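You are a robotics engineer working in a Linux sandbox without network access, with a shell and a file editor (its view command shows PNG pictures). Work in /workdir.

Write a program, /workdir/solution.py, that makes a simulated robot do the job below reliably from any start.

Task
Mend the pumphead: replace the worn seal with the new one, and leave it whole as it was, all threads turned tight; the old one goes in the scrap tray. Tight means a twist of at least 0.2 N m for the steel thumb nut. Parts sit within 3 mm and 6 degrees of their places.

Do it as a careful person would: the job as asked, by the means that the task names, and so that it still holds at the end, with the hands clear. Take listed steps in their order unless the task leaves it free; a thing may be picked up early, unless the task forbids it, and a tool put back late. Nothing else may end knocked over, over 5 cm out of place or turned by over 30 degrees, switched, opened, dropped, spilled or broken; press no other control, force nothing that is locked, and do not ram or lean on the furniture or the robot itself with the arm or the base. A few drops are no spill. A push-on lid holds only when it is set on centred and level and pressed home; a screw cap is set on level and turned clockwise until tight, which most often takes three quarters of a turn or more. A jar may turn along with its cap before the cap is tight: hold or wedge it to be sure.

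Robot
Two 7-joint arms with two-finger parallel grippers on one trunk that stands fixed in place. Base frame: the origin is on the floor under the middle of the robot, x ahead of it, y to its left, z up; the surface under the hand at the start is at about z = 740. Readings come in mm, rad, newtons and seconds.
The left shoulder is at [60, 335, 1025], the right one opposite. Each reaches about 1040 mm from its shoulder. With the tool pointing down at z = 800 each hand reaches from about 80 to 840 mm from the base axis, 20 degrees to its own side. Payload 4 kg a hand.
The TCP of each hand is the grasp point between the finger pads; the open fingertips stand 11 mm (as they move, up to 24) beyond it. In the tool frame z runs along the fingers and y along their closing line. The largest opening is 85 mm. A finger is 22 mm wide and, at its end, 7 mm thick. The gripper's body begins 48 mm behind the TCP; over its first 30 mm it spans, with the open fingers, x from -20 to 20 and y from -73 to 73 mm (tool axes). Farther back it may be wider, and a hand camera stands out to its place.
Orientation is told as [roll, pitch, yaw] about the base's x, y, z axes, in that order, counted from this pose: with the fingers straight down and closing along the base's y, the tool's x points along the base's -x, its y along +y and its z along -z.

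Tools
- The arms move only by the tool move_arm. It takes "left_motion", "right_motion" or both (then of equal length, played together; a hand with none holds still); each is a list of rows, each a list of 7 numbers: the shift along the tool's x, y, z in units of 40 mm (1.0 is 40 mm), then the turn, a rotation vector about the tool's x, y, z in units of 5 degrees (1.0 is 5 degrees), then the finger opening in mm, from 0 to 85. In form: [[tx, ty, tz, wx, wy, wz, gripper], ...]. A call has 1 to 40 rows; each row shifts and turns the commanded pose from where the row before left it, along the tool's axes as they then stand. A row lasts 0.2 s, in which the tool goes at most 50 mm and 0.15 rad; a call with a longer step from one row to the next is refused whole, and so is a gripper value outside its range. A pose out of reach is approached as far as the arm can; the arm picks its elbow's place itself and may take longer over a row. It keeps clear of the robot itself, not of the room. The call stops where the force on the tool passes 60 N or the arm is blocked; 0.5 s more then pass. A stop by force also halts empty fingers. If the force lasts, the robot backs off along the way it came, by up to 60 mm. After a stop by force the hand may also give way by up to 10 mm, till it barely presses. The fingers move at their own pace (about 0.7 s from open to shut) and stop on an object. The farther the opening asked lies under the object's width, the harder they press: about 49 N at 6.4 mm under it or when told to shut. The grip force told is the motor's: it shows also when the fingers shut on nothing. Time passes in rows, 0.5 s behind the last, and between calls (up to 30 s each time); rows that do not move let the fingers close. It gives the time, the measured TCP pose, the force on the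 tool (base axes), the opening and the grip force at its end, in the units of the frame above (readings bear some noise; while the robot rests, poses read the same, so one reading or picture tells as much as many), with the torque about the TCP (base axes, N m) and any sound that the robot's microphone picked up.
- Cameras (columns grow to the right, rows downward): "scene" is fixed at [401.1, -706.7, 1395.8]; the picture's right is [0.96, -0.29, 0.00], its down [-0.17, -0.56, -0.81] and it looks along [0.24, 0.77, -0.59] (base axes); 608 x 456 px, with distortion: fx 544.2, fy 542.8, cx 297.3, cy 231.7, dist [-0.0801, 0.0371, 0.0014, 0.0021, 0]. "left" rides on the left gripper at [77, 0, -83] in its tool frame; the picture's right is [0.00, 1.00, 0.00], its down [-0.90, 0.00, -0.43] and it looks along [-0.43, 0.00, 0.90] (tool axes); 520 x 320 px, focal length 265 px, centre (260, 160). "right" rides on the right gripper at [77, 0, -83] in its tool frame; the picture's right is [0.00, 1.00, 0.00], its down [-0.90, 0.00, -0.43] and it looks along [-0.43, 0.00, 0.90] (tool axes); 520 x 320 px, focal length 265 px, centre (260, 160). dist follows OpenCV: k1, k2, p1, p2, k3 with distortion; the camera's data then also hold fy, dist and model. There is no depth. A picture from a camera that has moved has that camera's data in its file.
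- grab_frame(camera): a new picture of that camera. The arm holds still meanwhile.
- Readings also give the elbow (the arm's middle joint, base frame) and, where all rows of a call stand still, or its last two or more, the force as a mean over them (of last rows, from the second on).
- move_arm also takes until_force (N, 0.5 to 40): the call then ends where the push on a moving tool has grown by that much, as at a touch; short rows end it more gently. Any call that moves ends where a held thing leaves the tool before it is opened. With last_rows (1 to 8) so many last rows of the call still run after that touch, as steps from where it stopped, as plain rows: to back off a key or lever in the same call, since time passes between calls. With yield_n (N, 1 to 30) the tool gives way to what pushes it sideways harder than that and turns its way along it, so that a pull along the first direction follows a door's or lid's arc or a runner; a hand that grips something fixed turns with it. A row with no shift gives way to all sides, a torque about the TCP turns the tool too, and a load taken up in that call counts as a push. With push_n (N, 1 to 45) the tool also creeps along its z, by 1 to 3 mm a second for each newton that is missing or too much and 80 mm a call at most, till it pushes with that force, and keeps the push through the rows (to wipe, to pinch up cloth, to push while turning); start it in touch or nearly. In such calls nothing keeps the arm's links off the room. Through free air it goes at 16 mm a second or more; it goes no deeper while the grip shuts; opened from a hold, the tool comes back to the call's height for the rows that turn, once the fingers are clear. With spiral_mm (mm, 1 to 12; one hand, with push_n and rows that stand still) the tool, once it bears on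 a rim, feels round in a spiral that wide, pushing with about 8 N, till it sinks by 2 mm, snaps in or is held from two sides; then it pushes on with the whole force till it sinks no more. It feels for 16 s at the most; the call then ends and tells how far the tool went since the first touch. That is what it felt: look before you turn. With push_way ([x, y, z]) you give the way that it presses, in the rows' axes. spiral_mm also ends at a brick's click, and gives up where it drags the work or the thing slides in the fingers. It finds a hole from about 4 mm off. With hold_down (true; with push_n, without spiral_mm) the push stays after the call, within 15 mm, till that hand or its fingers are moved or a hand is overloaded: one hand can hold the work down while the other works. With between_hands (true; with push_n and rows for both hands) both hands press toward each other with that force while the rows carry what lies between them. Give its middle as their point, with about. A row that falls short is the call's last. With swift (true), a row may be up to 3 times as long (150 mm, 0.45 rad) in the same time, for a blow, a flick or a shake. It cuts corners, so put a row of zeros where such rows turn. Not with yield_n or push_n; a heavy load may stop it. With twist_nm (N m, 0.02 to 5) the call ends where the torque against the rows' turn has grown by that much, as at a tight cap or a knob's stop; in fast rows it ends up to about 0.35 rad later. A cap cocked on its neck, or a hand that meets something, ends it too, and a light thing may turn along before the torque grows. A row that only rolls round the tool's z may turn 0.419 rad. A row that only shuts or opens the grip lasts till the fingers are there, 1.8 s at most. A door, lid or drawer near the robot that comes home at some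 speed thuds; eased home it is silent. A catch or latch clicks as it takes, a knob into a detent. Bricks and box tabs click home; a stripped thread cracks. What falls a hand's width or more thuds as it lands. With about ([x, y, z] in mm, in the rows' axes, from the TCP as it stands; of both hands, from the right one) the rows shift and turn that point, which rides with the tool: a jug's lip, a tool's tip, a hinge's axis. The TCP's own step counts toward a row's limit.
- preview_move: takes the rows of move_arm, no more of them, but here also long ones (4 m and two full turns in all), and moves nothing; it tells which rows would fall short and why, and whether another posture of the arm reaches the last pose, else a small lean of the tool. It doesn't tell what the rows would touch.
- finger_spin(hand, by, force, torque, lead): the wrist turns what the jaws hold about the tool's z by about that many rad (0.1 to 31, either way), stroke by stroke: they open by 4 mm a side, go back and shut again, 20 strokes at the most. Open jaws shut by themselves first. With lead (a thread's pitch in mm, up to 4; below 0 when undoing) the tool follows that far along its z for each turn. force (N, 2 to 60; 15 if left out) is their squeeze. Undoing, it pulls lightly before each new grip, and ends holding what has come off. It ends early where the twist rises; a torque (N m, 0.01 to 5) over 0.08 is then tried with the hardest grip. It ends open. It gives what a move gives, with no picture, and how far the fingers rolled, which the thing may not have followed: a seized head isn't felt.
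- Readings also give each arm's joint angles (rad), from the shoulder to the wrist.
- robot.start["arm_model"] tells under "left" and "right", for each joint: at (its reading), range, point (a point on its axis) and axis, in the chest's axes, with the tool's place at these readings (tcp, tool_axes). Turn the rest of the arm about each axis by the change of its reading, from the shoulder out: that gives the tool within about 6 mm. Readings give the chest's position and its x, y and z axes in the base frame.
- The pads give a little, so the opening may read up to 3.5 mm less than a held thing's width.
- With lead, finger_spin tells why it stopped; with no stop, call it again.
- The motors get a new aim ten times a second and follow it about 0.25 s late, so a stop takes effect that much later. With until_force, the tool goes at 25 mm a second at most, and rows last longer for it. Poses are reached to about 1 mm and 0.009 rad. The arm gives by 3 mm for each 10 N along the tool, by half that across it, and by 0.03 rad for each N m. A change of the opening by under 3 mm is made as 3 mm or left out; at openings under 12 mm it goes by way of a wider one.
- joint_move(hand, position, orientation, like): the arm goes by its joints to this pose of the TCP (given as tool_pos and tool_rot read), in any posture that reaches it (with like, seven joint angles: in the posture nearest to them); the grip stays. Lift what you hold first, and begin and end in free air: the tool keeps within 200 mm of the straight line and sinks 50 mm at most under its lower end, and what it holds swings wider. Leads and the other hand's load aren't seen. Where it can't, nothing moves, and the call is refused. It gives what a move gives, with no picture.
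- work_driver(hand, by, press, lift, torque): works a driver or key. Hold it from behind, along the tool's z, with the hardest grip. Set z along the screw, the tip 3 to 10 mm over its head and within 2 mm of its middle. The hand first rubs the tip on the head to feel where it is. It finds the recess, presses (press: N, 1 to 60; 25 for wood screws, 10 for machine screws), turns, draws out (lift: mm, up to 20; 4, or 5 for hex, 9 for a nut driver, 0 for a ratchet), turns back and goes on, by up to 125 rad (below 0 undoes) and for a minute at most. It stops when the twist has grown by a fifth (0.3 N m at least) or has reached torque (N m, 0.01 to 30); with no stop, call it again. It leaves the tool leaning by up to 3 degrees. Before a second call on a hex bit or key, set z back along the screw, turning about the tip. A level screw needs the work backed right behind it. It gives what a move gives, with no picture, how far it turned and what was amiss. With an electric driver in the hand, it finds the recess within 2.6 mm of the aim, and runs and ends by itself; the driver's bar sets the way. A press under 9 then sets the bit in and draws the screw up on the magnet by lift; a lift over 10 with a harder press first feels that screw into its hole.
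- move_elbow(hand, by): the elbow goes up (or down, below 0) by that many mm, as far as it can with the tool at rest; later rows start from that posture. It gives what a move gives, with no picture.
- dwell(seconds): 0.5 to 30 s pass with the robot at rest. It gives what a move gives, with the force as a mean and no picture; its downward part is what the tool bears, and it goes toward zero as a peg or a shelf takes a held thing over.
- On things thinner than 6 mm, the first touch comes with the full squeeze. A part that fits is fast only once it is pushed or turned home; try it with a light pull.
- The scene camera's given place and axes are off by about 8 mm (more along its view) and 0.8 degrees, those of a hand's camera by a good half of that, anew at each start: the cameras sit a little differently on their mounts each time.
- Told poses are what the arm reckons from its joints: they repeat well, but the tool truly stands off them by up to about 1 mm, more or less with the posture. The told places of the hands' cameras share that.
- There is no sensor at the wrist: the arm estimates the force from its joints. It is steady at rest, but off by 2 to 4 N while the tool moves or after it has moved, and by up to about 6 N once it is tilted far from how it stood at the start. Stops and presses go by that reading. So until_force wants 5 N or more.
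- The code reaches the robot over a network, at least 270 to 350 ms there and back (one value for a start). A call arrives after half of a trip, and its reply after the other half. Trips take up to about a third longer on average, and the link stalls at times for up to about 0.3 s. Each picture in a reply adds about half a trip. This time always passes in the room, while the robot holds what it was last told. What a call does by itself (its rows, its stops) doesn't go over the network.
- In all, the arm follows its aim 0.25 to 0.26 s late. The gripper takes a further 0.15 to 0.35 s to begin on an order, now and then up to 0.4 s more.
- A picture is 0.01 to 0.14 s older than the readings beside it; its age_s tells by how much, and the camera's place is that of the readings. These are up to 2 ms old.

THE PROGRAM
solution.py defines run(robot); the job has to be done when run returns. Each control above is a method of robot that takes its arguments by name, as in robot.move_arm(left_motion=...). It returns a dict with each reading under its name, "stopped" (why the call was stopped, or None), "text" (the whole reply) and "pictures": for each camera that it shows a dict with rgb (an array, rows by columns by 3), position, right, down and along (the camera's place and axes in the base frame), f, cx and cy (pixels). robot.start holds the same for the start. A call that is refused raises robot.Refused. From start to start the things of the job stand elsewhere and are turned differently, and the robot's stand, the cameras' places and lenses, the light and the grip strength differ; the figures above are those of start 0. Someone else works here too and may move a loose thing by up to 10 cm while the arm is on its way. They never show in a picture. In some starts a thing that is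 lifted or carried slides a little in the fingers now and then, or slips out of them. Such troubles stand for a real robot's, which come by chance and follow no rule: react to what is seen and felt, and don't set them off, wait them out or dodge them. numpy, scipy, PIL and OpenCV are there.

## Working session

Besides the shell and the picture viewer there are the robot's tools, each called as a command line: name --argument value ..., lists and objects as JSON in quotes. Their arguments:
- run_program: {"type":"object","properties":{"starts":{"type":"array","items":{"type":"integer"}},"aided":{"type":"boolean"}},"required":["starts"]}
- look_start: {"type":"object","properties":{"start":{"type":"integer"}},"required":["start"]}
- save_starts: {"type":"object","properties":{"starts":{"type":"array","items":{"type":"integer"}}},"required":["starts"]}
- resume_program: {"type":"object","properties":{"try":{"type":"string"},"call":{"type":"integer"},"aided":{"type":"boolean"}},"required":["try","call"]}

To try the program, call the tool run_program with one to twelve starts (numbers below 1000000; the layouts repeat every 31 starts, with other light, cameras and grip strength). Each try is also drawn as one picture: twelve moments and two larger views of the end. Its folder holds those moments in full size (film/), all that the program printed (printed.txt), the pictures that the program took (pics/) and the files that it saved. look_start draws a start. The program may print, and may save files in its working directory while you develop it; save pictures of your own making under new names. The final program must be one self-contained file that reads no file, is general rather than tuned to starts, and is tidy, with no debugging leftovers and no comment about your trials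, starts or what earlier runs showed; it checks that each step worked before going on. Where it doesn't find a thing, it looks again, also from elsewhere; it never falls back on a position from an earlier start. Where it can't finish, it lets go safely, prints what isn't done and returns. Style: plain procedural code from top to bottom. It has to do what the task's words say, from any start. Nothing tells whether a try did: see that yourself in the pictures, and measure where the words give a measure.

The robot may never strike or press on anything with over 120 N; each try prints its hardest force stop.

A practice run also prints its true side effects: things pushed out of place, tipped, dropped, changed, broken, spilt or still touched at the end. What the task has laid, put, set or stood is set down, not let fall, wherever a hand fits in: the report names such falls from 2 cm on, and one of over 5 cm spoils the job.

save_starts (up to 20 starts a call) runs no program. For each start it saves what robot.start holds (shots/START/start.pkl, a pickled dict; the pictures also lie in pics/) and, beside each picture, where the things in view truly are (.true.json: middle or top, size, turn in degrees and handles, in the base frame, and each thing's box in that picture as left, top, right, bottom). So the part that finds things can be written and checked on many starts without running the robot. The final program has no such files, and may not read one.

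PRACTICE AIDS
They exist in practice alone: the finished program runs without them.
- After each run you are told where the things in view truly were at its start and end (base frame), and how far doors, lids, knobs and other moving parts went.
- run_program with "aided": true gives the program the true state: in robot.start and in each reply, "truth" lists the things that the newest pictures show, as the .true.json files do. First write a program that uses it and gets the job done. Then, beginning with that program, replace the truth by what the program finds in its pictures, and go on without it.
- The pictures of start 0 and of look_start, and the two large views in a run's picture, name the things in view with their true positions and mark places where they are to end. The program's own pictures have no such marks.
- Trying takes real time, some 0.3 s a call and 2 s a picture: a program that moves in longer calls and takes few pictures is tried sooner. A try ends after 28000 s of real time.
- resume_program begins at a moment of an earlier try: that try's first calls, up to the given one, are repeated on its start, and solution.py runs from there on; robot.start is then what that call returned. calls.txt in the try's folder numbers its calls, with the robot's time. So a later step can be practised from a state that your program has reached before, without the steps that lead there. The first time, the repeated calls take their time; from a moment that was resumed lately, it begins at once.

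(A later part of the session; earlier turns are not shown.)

run_program --starts '[219,230,231,233,234,229,235,240]' --aided true

```text
start 219: the program ran to its end; ended at 296 s after 96 calls; force stops 0; side effects: none; picture: runs/043_start219/film.png
truly, at the start (base frame, mm): wash housing middle [688.0, -100.0, 789.0], turned -90.0 degrees; seal middle [747.0, 271.0, 744.0], turned -177.0 degrees; steel head block middle [688.0, -100.0, 811.0], turned -90.0 degrees; clamp bar middle [688.0, -100.0, 830.0], turned -90.0 degrees; steel thumb nut middle [688.0, -75.0, 842.0], turned -90.0 degrees; steel thumb nut middle [688.0, -125.0, 842.0], turned -90.0 degrees; scrap top [683.0, -315.0, 744.0], turned -72.0 degrees; scrap tray middle [683.0, -315.0, 751.0], turned -72.0 degrees; dark parts board middle [634.0, 114.0, 746.0], turned -110.0 degrees
truly, at the end (base frame, mm): seal middle [747.0, 271.0, 744.0], turned -177.0 degrees; steel thumb nut middle [417.0, -618.0, 750.0], turned 121.0 degrees; manifold lid middle [688.0, -910.0, 768.0], turned -180.0 degrees
                                                                                                                                                                                                                                                                                                                                                                                                                                                                                                                                                                                                                                                                                                                                                                                                                                                                                                                                                                                                                                                                                                                                                                                                                                                                                                                     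                                                                                                                                                                                                                                                                                                                                                                                                                                                                                                                                                                                                                                                                                                                                                                                                                                                                                                                                                                                                                                                                                                                                                                                                                                                                             .

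start 230: the program ran to its end; ended at 789 s after 256 calls; force stops 0; side effects: none; picture: runs/043_start230/film.png
truly, at the start (base frame, mm): wash housing middle [638.0, -100.0, 789.0], turned -90.0 degrees; seal middle [555.0, 206.0, 749.0], turned -116.0 degrees; steel head block middle [638.0, -100.0, 811.0], turned -90.0 degrees; clamp bar middle [638.0, -100.0, 830.0], turned -90.0 degrees; steel thumb nut middle [638.0, -75.0, 842.0], turned -90.0 degrees; steel thumb nut middle [638.0, -125.0, 842.0], turned -90.0 degrees; scrap top [594.0, -271.0, 744.0], turned -105.0 degrees; dark parts board middle [659.0, 133.0, 746.0], turned -92.0 degrees; scrap tray middle [594.0, -271.0, 751.0], turned -105.0 degrees
truly, at the end (base frame, mm): wash housing middle [638.0, -100.0, 789.0], turned -90.0 degrees; seal middle [555.0, 206.0, 749.0], turned -116.0 degrees; steel head block middle [638.0, -100.0, 811.0], turned -90.0 degrees; clamp bar middle [638.0, -100.0, 830.0], turned -90.0 degrees; steel thumb nut middle [638.0, -75.0, 842.0], turned -44.0 degrees; steel thumb nut middle [638.0, -125.0, 842.0], turned -90.0 degrees; scrap top [594.0, -271.0, 744.0], turned -105.0 degrees; red fitting middle [452.0, 537.0, 747.0], turned 90.0 degrees; scrap tray middle [594.0, -271.0, 751.0], turned -105.0 degrees
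                                                                                                                                                                                                                                                                                                                                                                                                                                                                                                                                                                                                                                                                                                                                                                                                                                                                                                                                                                                                                                                                                                                                                                                                                                                                                                                                                                                                                                                                                                                                                                                                                                                                                                                                                                                                                                                                                                                                                                                                                                                                                                                                                                                                                                                                                                                                                                                                                                                                                                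                                                                                                  .

start 231: the program ran to its end; ended at 302 s after 96 calls; force stops 0; side effects: none; picture: runs/043_start231/film.png
truly, at the start (base frame, mm): wash housing middle [638.0, -50.0, 789.0], turned -90.0 degrees; seal middle [586.0, 181.0, 752.0], turned -129.0 degrees; steel head block middle [638.0, -50.0, 811.0], turned -90.0 degrees; clamp bar middle [638.0, -50.0, 830.0], turned -90.0 degrees; steel thumb nut middle [638.0, -25.0, 842.0], turned -90.0 degrees; steel thumb nut middle [638.0, -75.0, 842.0], turned -90.0 degrees; scrap top [577.0, -261.0, 744.0], turned -87.0 degrees; scrap tray middle [577.0, -261.0, 751.0], turned -87.0 degrees; dark parts board middle [556.0, 173.0, 746.0], turned -117.0 degrees
truly, at the end (base frame, mm): seal middle [586.0, 181.0, 752.0], turned -129.0 degrees; steel thumb nut middle [591.0, -370.0, 747.0], turned -151.0 degrees; steel thumb nut middle [638.0, -75.0, 842.0], turned -90.0 degrees; scrap top [577.0, -261.0, 744.0], turned -87.0 degrees; scrap tray middle [577.0, -261.0, 751.0], turned -87.0 degrees; dark parts board middle [556.0, 173.0, 746.0], turned -117.0 degrees
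                                                                                                                                                                                                                                                                                                                                                                                                                                                                                                                                                                                                                                                                                                                                                                                                                                                                                                                                                                                                                                                                                                                                                                                                                                                                                                                                                                                                                                                                                                                                                                                                                                                                                                                                                                                                                                                                                                                                                                                                                                                                                                                                                                                                                                                                                                                                                                                                                                                                                                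                                                                                                  .

start 233: the program ran to its end; ended at 894 s after 281 calls; force stops 0; side effects: none; picture: runs/043_start233/film.png
truly, at the start (base frame, mm): wash housing middle [638.0, 50.0, 789.0], turned -90.0 degrees; seal middle [595.0, 112.0, 752.0], turned 16.0 degrees; steel head block middle [638.0, 50.0, 811.0], turned -90.0 degrees; clamp bar middle [638.0, 50.0, 830.0], turned -90.0 degrees; steel thumb nut middle [638.0, 75.0, 842.0], turned -90.0 degrees; steel thumb nut middle [638.0, 25.0, 842.0], turned -90.0 degrees; scrap top [643.0, -102.0, 744.0], turned -90.0 degrees; scrap tray middle [643.0, -102.0, 751.0], turned -90.0 degrees; dark parts board middle [604.0, 308.0, 746.0], turned -71.0 degrees
truly, at the end (base frame, mm): wash housing middle [638.0, 50.0, 789.0], turned -90.0 degrees; seal middle [595.0, 112.0, 752.0], turned 16.0 degrees; steel head block middle [638.0, 50.0, 811.0], turned -90.0 degrees; clamp bar middle [638.0, 50.0, 830.0], turned -90.0 degrees; steel thumb nut middle [638.0, 75.0, 842.0], turned 49.0 degrees; steel thumb nut middle [638.0, 25.0, 842.0], turned -90.0 degrees; scrap top [643.0, -102.0, 744.0], turned -90.0 degrees; dark parts board middle [604.0, 308.0, 746.0], turned -71.0 degrees; manifold lid middle [638.0, -760.0, 768.0], turned 180.0 degrees
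                                                                                                                                                                                                                                                                                                                                                                                                                                                                                                                                                                                                                                                                                                                                                                                                                                                                                                                                                                                                                                                                                                                                                                                                                                                                                                                                                                                                                                                                                                                                                                                                                                                                                                                                                                                                                                                                                                                                                                                                                                                                                                                                                                                                                                                                                                                                                                                                                                                                                                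                                                                                                  .

start 234: the program ran to its end; ended at 718 s after 245 calls; force stops 0; side effects: none; picture: runs/043_start234/film.png
truly, at the start (base frame, mm): wash housing middle [688.0, 0.0, 789.0], turned -90.0 degrees; seal middle [539.0, 195.0, 752.0], turned -33.0 degrees; steel head block middle [688.0, 0.0, 811.0], turned -90.0 degrees; clamp bar middle [688.0, 0.0, 830.0], turned -90.0 degrees; steel thumb nut middle [688.0, 25.0, 842.0], turned -90.0 degrees; steel thumb nut middle [688.0, -25.0, 842.0], turned -90.0 degrees; scrap top [576.0, -157.0, 744.0], turned -85.0 degrees; scrap tray middle [576.0, -157.0, 751.0], turned -85.0 degrees; dark parts board middle [550.0, 206.0, 746.0], turned -51.0 degrees
truly, at the end (base frame, mm): wash housing middle [688.0, 0.0, 789.0], turned -90.0 degrees; steel head block middle [688.0, 0.0, 811.0], turned -90.0 degrees; clamp bar middle [688.0, 0.0, 830.0], turned -90.0 degrees; steel thumb nut middle [688.0, 25.0, 842.0], turned 12.0 degrees; steel thumb nut middle [688.0, -25.0, 842.0], turned -90.0 degrees; scrap top [576.0, -157.0, 744.0], turned -85.0 degrees; dark parts board middle [550.0, 206.0, 746.0], turned -51.0 degrees; scrap tray middle [576.0, -157.0, 751.0], turned -85.0 degrees
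                                                                                                                                                                                                                                                                                                                                                                                                                                                                                                                                                                                                                                                                                                                                                                                                                                                                                                                                                                                                                                                                                                                                                                                                                                                                                                                                                                                                                                                                                                                                                                                                                                                                                                                                                                                                                                                                                                                                                                                                                                                                                                                                                                                                                                                                                                                                                                                                                                                                                                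                                                                                                  .

start 229: the program ran to its end; ended at 680 s after 233 calls; force stops 0; side effects: none; picture: runs/043_start229/film.png
truly, at the start (base frame, mm): wash housing middle [638.0, -50.0, 789.0], turned -90.0 degrees; seal middle [501.0, 299.0, 744.0], turned -93.0 degrees; steel head block middle [638.0, -50.0, 811.0], turned -90.0 degrees; clamp bar middle [638.0, -50.0, 830.0], turned -90.0 degrees; steel thumb nut middle [638.0, -25.0, 842.0], turned -90.0 degrees; steel thumb nut middle [638.0, -75.0, 842.0], turned -90.0 degrees; scrap top [539.0, -226.0, 744.0], turned -124.0 degrees; scrap tray middle [539.0, -226.0, 751.0], turned -124.0 degrees; dark parts board middle [672.0, 150.0, 746.0], turned -99.0 degrees
truly, at the end (base frame, mm): wash housing middle [638.0, -50.0, 789.0], turned -90.0 degrees; seal middle [501.0, 299.0, 744.0], turned -93.0 degrees; steel head block middle [638.0, -50.0, 811.0], turned -90.0 degrees; clamp bar middle [638.0, -50.0, 830.0], turned -90.0 degrees; steel thumb nut middle [638.0, -25.0, 842.0], turned 162.0 degrees; steel thumb nut middle [638.0, -75.0, 842.0], turned -90.0 degrees; scrap top [539.0, -226.0, 744.0], turned -124.0 degrees; red fitting middle [452.0, 587.0, 747.0], turned 90.0 degrees; scrap tray middle [539.0, -226.0, 751.0], turned -124.0 degrees
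                                                                                                                                                                                                                                                                                                                                                                                                                                                                                                                                                                                                                                                                                                                                                                                                                                                                                                                                                                                                                                                                                                                                                                                                                                                                                                                                                                                                                                                                                                                                                                                                                                                                                                                                                                                                                                                                                                                                                                                                                                                                                                                                                                                                                                                                                                                                                                                                                                                                                                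                                                                                                  .

start 235: the program ran to its end; ended at 546 s after 132 calls; force stops 0; side effects: none; picture: runs/043_start235/film.png
truly, at the start (base frame, mm): wash housing middle [638.0, 50.0, 789.0], turned -90.0 degrees; seal middle [477.0, 94.0, 744.0], turned 30.0 degrees; steel head block middle [638.0, 50.0, 811.0], turned -90.0 degrees; clamp bar middle [638.0, 50.0, 830.0], turned -90.0 degrees; steel thumb nut middle [638.0, 75.0, 842.0], turned -90.0 degrees; steel thumb nut middle [638.0, 25.0, 842.0], turned -90.0 degrees; scrap top [595.0, -169.0, 744.0], turned -96.0 degrees; dark parts board middle [673.0, 288.0, 746.0], turned -81.0 degrees; scrap tray middle [595.0, -169.0, 751.0], turned -96.0 degrees
truly, at the end (base frame, mm): wash housing middle [638.0, 50.0, 789.0], turned -90.0 degrees; seal middle [477.0, 94.0, 744.0], turned 30.0 degrees; steel head block middle [638.0, 50.0, 811.0], turned -90.0 degrees; clamp bar middle [638.0, 50.0, 830.0], turned -90.0 degrees; steel thumb nut middle [638.0, 75.0, 842.0], turned -90.0 degrees; steel thumb nut middle [638.0, 25.0, 842.0], turned -90.0 degrees; dark parts board middle [673.0, 288.0, 746.0], turned -81.0 degrees; pump leaflet middle [920.0, 107.0, 873.0], turned -89.0 degrees; scrap tray middle [595.0, -169.0, 751.0], turned -96.0 degrees; manifold lid middle [638.0, -760.0, 768.0], turned 180.0 degrees
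                                                                                                                                                                                                                                                                                                                                                                                                                                                                                                                                                                                                                                                                                                                                                                                                                                                                                                                                                                                                                                                                                                                                                                                                                                                                                                                                                                                                                                                                                                                                                                                                                                                                                                                                                                                                                                                                                                                                                                                                                                                                                                                                                                                                                                                                                                                                                                                                                                                                                                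                                                                                                  .

start 240: the program ran to its end; ended at 773 s after 253 calls; force stops 0; side effects: none; picture: runs/043_start240/film.png
truly, at the start (base frame, mm): wash housing middle [688.0, -100.0, 789.0], turned -90.0 degrees; seal middle [698.0, 270.0, 744.0], turned -48.0 degrees; steel head block middle [688.0, -100.0, 811.0], turned -90.0 degrees; clamp bar middle [688.0, -100.0, 830.0], turned -90.0 degrees; steel thumb nut middle [688.0, -75.0, 842.0], turned -90.0 degrees; steel thumb nut middle [688.0, -125.0, 842.0], turned -90.0 degrees; scrap top [687.0, -305.0, 744.0], turned -63.0 degrees; scrap tray middle [687.0, -305.0, 751.0], turned -63.0 degrees; dark parts board middle [666.0, 81.0, 746.0], turned -93.0 degrees
truly, at the end (base frame, mm): seal middle [698.0, 270.0, 744.0], turned -48.0 degrees; steel thumb nut middle [688.0, -75.0, 842.0], turned -40.0 degrees; scrap top [687.0, -305.0, 744.0], turned -63.0 degrees; scrap tray middle [687.0, -305.0, 751.0], turned -63.0 degrees
                                                                                                                                                                                                                                                                                                                                                                                                                                                                                                                                                                                                                                                                                                                                                                                                                                                                                                                                                                                                                                                                                                                                                                                                                                                                                                           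                                                                                                                                                                                                                                                                                                                                                                                                                                                                                                                                                                                                                                                                                                                                                                                                                                                                                                                                                                                                                                                                                                                                                                                                                                                                                       .
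```

```bash
cd /workdir; for d in runs/043_*; do echo "== $d"; grep -E "DRILL|inspect|^Stop|^The|Error|Mishap" $d/printed.txt | cut -c1-170 | tail -16; done; grep -E "^   \[(9[0-6])\]" runs/043_start219/printed.txt runs/043_start231/printed.txt | cut -c1-260
python3 - <<'E'
import cv2,glob,numpy as np
fs=sorted(glob.glob('runs/043_*/map.png'))
ims=[cv2.imread(f) for f in fs]
for f,i in zip(fs,ims): cv2.putText(i,f[14:17],(4,20),0,0.7,(255,255,255),2)
cv2.imwrite('dev/o.png',np.vstack([np.hstack(ims[i:i+2]) for i in range(0,8,2)]))
E
```

```text
== runs/043_start219
  inspect: scrap tray q=0.60 g=0.476 [ 683.6 -314.2  751. ] yaw 18.0 tilt 0/0 from [ 684.  -315.7  752.3] (4.3s cpu)
  inspect: new seal q=0.61 g=0.358 [747.7 270.8 745.2] yaw -7.0 tilt 0/0 from [747.8 271.  744.7] (6.8s cpu)
DRILL far 0 (380, -641)
    raise Mishap("it slipped out of the fingers")
<run_path>.Mishap: it slipped out of the fingers
== runs/043_start229
  inspect: scrap tray q=0.61 g=0.478 [ 540.1 -226.3  751.2] yaw 145.7 tilt 0/0 from [ 540.2 -226.1  751. ] (4.5s cpu)
  inspect: new seal q=0.64 g=0.376 [500.1 300.3 745.4] yaw -120.9 tilt 0/0 from [499.9 300.2 745.8] (6.4s cpu)
DRILL far 0 (380, -641)
DRILL ended above 0.034028589551098776
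  inspect: inlet nut q=0.67 g=0.257 [ 380.  -639.5  747.4] yaw 164.0 tilt 0/0 from [ 379.2 -637.4  750.6] (14.1s cpu)
DRILL found [ 380.  -639.5  747.4] wanted (380, -641)
The DRILL OK
== runs/043_start230
  inspect: scrap tray q=0.61 g=0.480 [ 593.6 -271.5  750.9] yaw 165.3 tilt 0/0 from [ 593.5 -271.3  751. ] (4.0s cpu)
  inspect: new seal q=0.55 g=0.313 [555.1 206.4 749.5] yaw 144.7 tilt 45/177 from [555.5 207.3 748.1] (4.9s cpu)
DRILL far 1 (340, 620)
DRILL ended above -1.8703960159609778
  inspect: inlet nut q=0.60 g=0.212 [339.4 620.9 746.2] yaw 167.6 tilt 0/0 from [339.7 622.3 749.6] (13.5s cpu)
DRILL found [339.4 620.9 746.2] wanted (340, 620)
  inspect: inlet nut q=0.63 g=0.224 [339.6 621.3 747.2] yaw 130.2 tilt 0/0 from [343.9 621.3 755. ] (14.2s cpu)
The DRILL OK
== runs/043_start231
  inspect: scrap tray q=0.63 g=0.507 [ 576.3 -260.5  750.9] yaw -176.6 tilt 0/0 from [ 576.2 -260.5  750.9] (4.4s cpu)
  inspect: new seal q=0.67 g=0.400 [586.2 180.9 753.1] yaw -11.8 tilt 0/0 from [585.8 180.4 754.3] (6.8s cpu)
DRILL far 2 (560, -600)
    raise Mishap("it slipped out of the fingers")
<run_path>.Mishap: it slipped out of the fingers
== runs/043_start233
  inspect: scrap tray q=0.61 g=0.481 [ 643.2 -102.8  749.9] yaw -179.9 tilt 0/0 from [ 643.  -102.7  749.7] (3.8s cpu)
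  inspect: new seal q=0.64 g=0.389 [593.8 112.9 753.4] yaw 97.8 tilt 0/0 from [593.7 113.1 752.9] (9.4s cpu)
DRILL far 3 (330, -800)
DRILL ended above -1.3703960159608641
  inspect: inlet nut q=0.70 g=0.283 [ 328.7 -800.2  748. ] yaw -6.8 tilt 0/0 from [ 328.9 -803.3  742.3] (15.3s cpu)
DRILL found [ 328.7 -800.2  748. ] wanted (330, -800)
The inlet nut: it slipped out of the fingers.
  inspect: inlet nut q=0.42 g=0.183 [ 385.4 -654.4  754.9] yaw -173.7 tilt 87/-85 from [ 381.8 -658.5  747.7] (13.7s cpu)
The inlet nut: it slipped out of the fingers.
  inspect: inlet nut q=0.85 g=0.315 [ 382.4 -492.7  747.2] yaw -1.3 tilt 0/0 from [ 382.2 -492.4  745.7] (15.2s cpu)
The DRILL OK
== runs/043_start234
  inspect: scrap tray q=0.63 g=0.495 [ 576.4 -157.3  750.1] yaw -175.7 tilt 0/0 from [ 576.3 -157.4  749.9] (4.6s cpu)
  inspect: new seal q=0.68 g=0.412 [538.7 194.4 752.1] yaw -2.9 tilt 0/0 from [538.2 193.7 753.8] (6.5s cpu)
DRILL far 4 (690, 590)
DRILL ended above 0.1340285895511215
  inspect: inlet nut q=0.87 g=0.353 [690.4 588.4 747.4] yaw 3.6 tilt 0/0 from [690.6 588.4 747.4] (16.1s cpu)
DRILL found [690.4 588.4 747.4] wanted (690, 590)
The DRILL OK
== runs/043_start235
  inspect: scrap tray q=0.58 g=0.447 [ 594.6 -168.6  751.5] yaw 174.0 tilt 0/0 from [ 594.7 -168.4  751.4] (4.3s cpu)
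  inspect: new seal q=0.64 g=0.382 [475.9  94.5 744.8] yaw 2.8 tilt 0/0 from [475.8  94.3 745.3] (6.0s cpu)
DRILL far 6 None
  inspect: inlet nut q=0.51 g=0.112 [637.3  75.9 842.3] yaw -1.1 tilt 0/0 from [637.4  75.9 867.7] (9.3s cpu)
  inspect: inlet nut None from [637.4  75.9 867.7] (11.0s cpu)
  inspect: inlet nut None from [637.4  75.9 867.7] (12.3s cpu)
  inspect: inlet nut None from [637.4  75.9 867.7] (12.1s cpu)
  inspect: inlet nut None from [539.2 669.7 736. ] (17.3s cpu)
  inspect: inlet nut None from [637.4  75.9 867.7] (15.8s cpu)
  inspect: inlet nut None from [637.4  75.  867.7] (17.8s cpu)
  inspect: inlet nut q=0.48 g=0.101 [637.5  76.1 841.4] yaw -3.8 tilt 0/0 from [637.4  75.9 867.7] (17.1s cpu)
DRILL result namespace(place=(array([637.3,  75.9, 842.3]), array([[ 1.,  0.,  0.],
== runs/043_start240
  inspect: scrap tray q=0.60 g=0.474 [ 687.3 -304.8  750.8] yaw 26.6 tilt 0/0 from [ 687.3 -304.8  750.5] (4.5s cpu)
  inspect: new seal q=0.64 g=0.381 [698.3 272.  744. ] yaw -3.0 tilt 0/0 from [698.5 272.2 743.4] (6.7s cpu)
DRILL far 1 (340, 620)
DRILL ended above -0.47039601596100056
  inspect: inlet nut q=0.65 g=0.244 [340.5 620.  746.5] yaw 1.1 tilt 0/0 from [340.4 619.7 746. ] (13.9s cpu)
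DRILL found [340.5 620.  746.5] wanted (340, 620)
The DRILL OK
runs/043_start219/printed.txt:   [90] 277s r n=1 p=[688.1 -74.2 869.2] r=[ 0.   0.2 60.1] j7=-2.24 F=[ 0.7 -0.1  0.1] Tz=0.08 o=41.2 g=0.0   
runs/043_start219/printed.txt:   [91] 279s r n=2 p=[687.7 -74.  869.3] r=[ 0.   0.2 60.1] j7=-2.24 F=[-0.8  0.5  0.3] Tz=0.08 o=26.0 g=42.6   
runs/043_start219/printed.txt:   [92] 285s r n=14 p=[687.7 -74.2 870.1] r=[ 0.1  0.  10.4] j7=2.61 F=[ 0.3  0.9 -0.1] Tz=0.16 o=26.0 g=43.1   
runs/043_start219/printed.txt:   [93] 286s r n=3 p=[688.1 -73.8 874.4] r=[ 0.  -0.1 10.1] j7=2.61 F=[-0.2 -0.4 -1.4] Tz=0.09 o=26.0 g=42.1   
runs/043_start219/printed.txt:   [94] 288s r n=2 p=[688.3 -73.5 886.8] r=[-0.1 -0.1 10.1] j7=2.62 F=[ 0.9 -1.  -1.1] Tz=0.09 o=26.0 g=42.4   
runs/043_start219/printed.txt:   [95] 291s r n=9 p=[688.8 -74.5 940.4] r=[ 0.   0.2 10.1] j7=2.71 F=[0.8 0.  0.2] Tz=0.14 o=26.0 g=42.9   
runs/043_start219/printed.txt:   [96] 296s r n=22 p=[ 379.4 -641.5  949.1] r=[  -0.1    0.1 -104.4] j7=1.56 F=[ 0.5 -1.   1.9] Tz=0.08 o=0.0 g=23.1  STOP stopped in row 22 (right hand): the held thing left the tool; the comm ['heard: thud']
runs/043_start231/printed.txt:   [90] 285s r n=1 p=[637.9 -25.1 869.1] r=[ 0.1  0.  65.9] j7=-2.08 F=[-1.3 -0.2 -0.7] Tz=-0.08 o=41.2 g=0.0   
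runs/043_start231/printed.txt:   [91] 286s r n=2 p=[637.9 -24.8 868. ] r=[ 0.1  0.  65.9] j7=-2.08 F=[-1.5 -0.5 -0.4] Tz=-0.1 o=25.5 g=43.0   
runs/043_start231/printed.txt:   [92] 292s r n=14 p=[638.4 -25.  870.6] r=[ 0.   0.  16.1] j7=2.52 F=[-0.6 -0.4 -0.3] Tz=-0.05 o=26.0 g=0.0   
runs/043_start231/printed.txt:   [93] 294s r n=3 p=[638.  -24.9 874.4] r=[ 0.   0.1 16. ] j7=2.52 F=[-0.8 -1.2 -2.2] Tz=-0.17 o=25.2 g=42.8   
runs/043_start231/printed.txt:   [94] 295s r n=2 p=[638.2 -25.3 885.7] r=[ 0.   0.1 16. ] j7=2.53 F=[ 0.  -1.6 -1. ] Tz=-0.13 o=25.2 g=43.0   
runs/043_start231/printed.txt:   [95] 298s r n=9 p=[638.1 -25.2 940.4] r=[ 0.   0.1 16. ] j7=2.59 F=[-1.5 -1.4 -1.1] Tz=-0.04 o=25.2 g=42.9   
runs/043_start231/printed.txt:   [96] 302s r n=20 p=[ 584.9 -414.4  946.2] r=[  0.1   0.1 -54.7] j7=1.78 F=[-0.5 -1.  -0.3] Tz=-0.06 o=0.0 g=23.7  STOP stopped in row 14 (right hand): the held thing left the tool; the comm ['heard: thud']
```

View /workdir/dev/o.png

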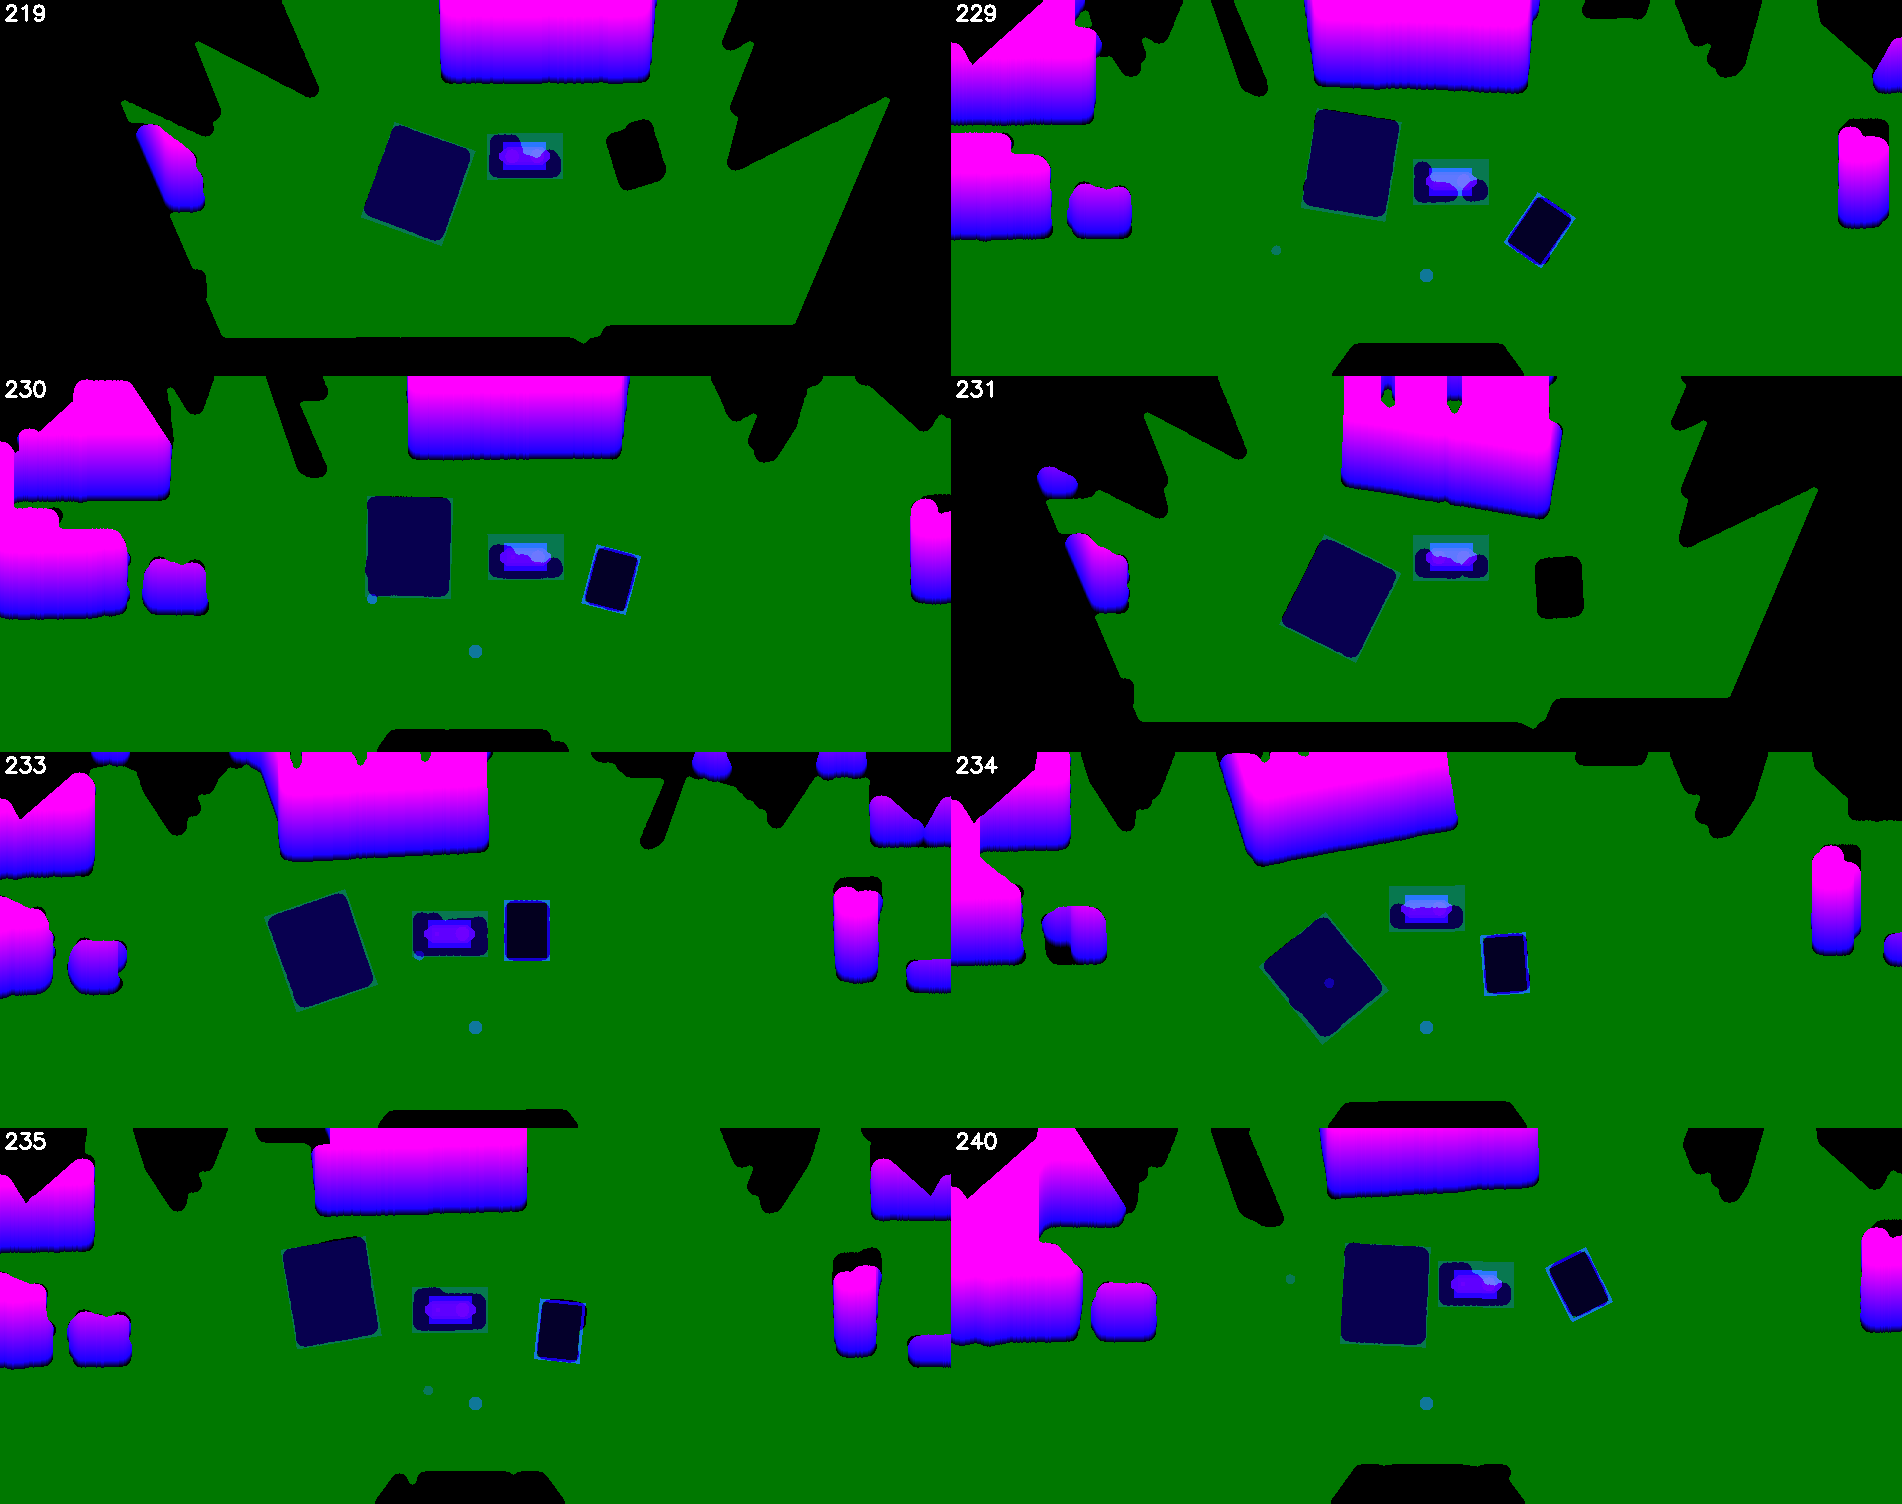

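```bash
cd /workdir; cp dev/main.py dev/main_v10.py; cp dev/main.py solution.py; python3 -m py_compile solution.py && python3 -m pyflakes solution.py 2>&1 | head
python3 - <<'E'
import glob,cv2,numpy as np
fs=sorted(glob.glob('runs/042_start233/pics/*.png'),key=lambda f:int(f.split('/')[-1].split('_')[0]))
sel=[f for f in fs if 255<int(f.split('/')[-1].split('_')[0])<320][:12]
ims=[cv2.imread(f)[:260,110:410].copy() for f in sel]
for f,i in zip(sel,ims): cv2.putText(i,f.split('/')[-1][:3],(4,20),0,0.7,(0,0,255),2)
while len(ims)%4: ims.append(ims[0]*0)
cv2.imwrite('dev/o.png',np.vstack([np.hstack(ims[i:i+4]) for i in range(0,len(ims),4)]))
E
```

```text
python3.13: No module named pyflakes
```

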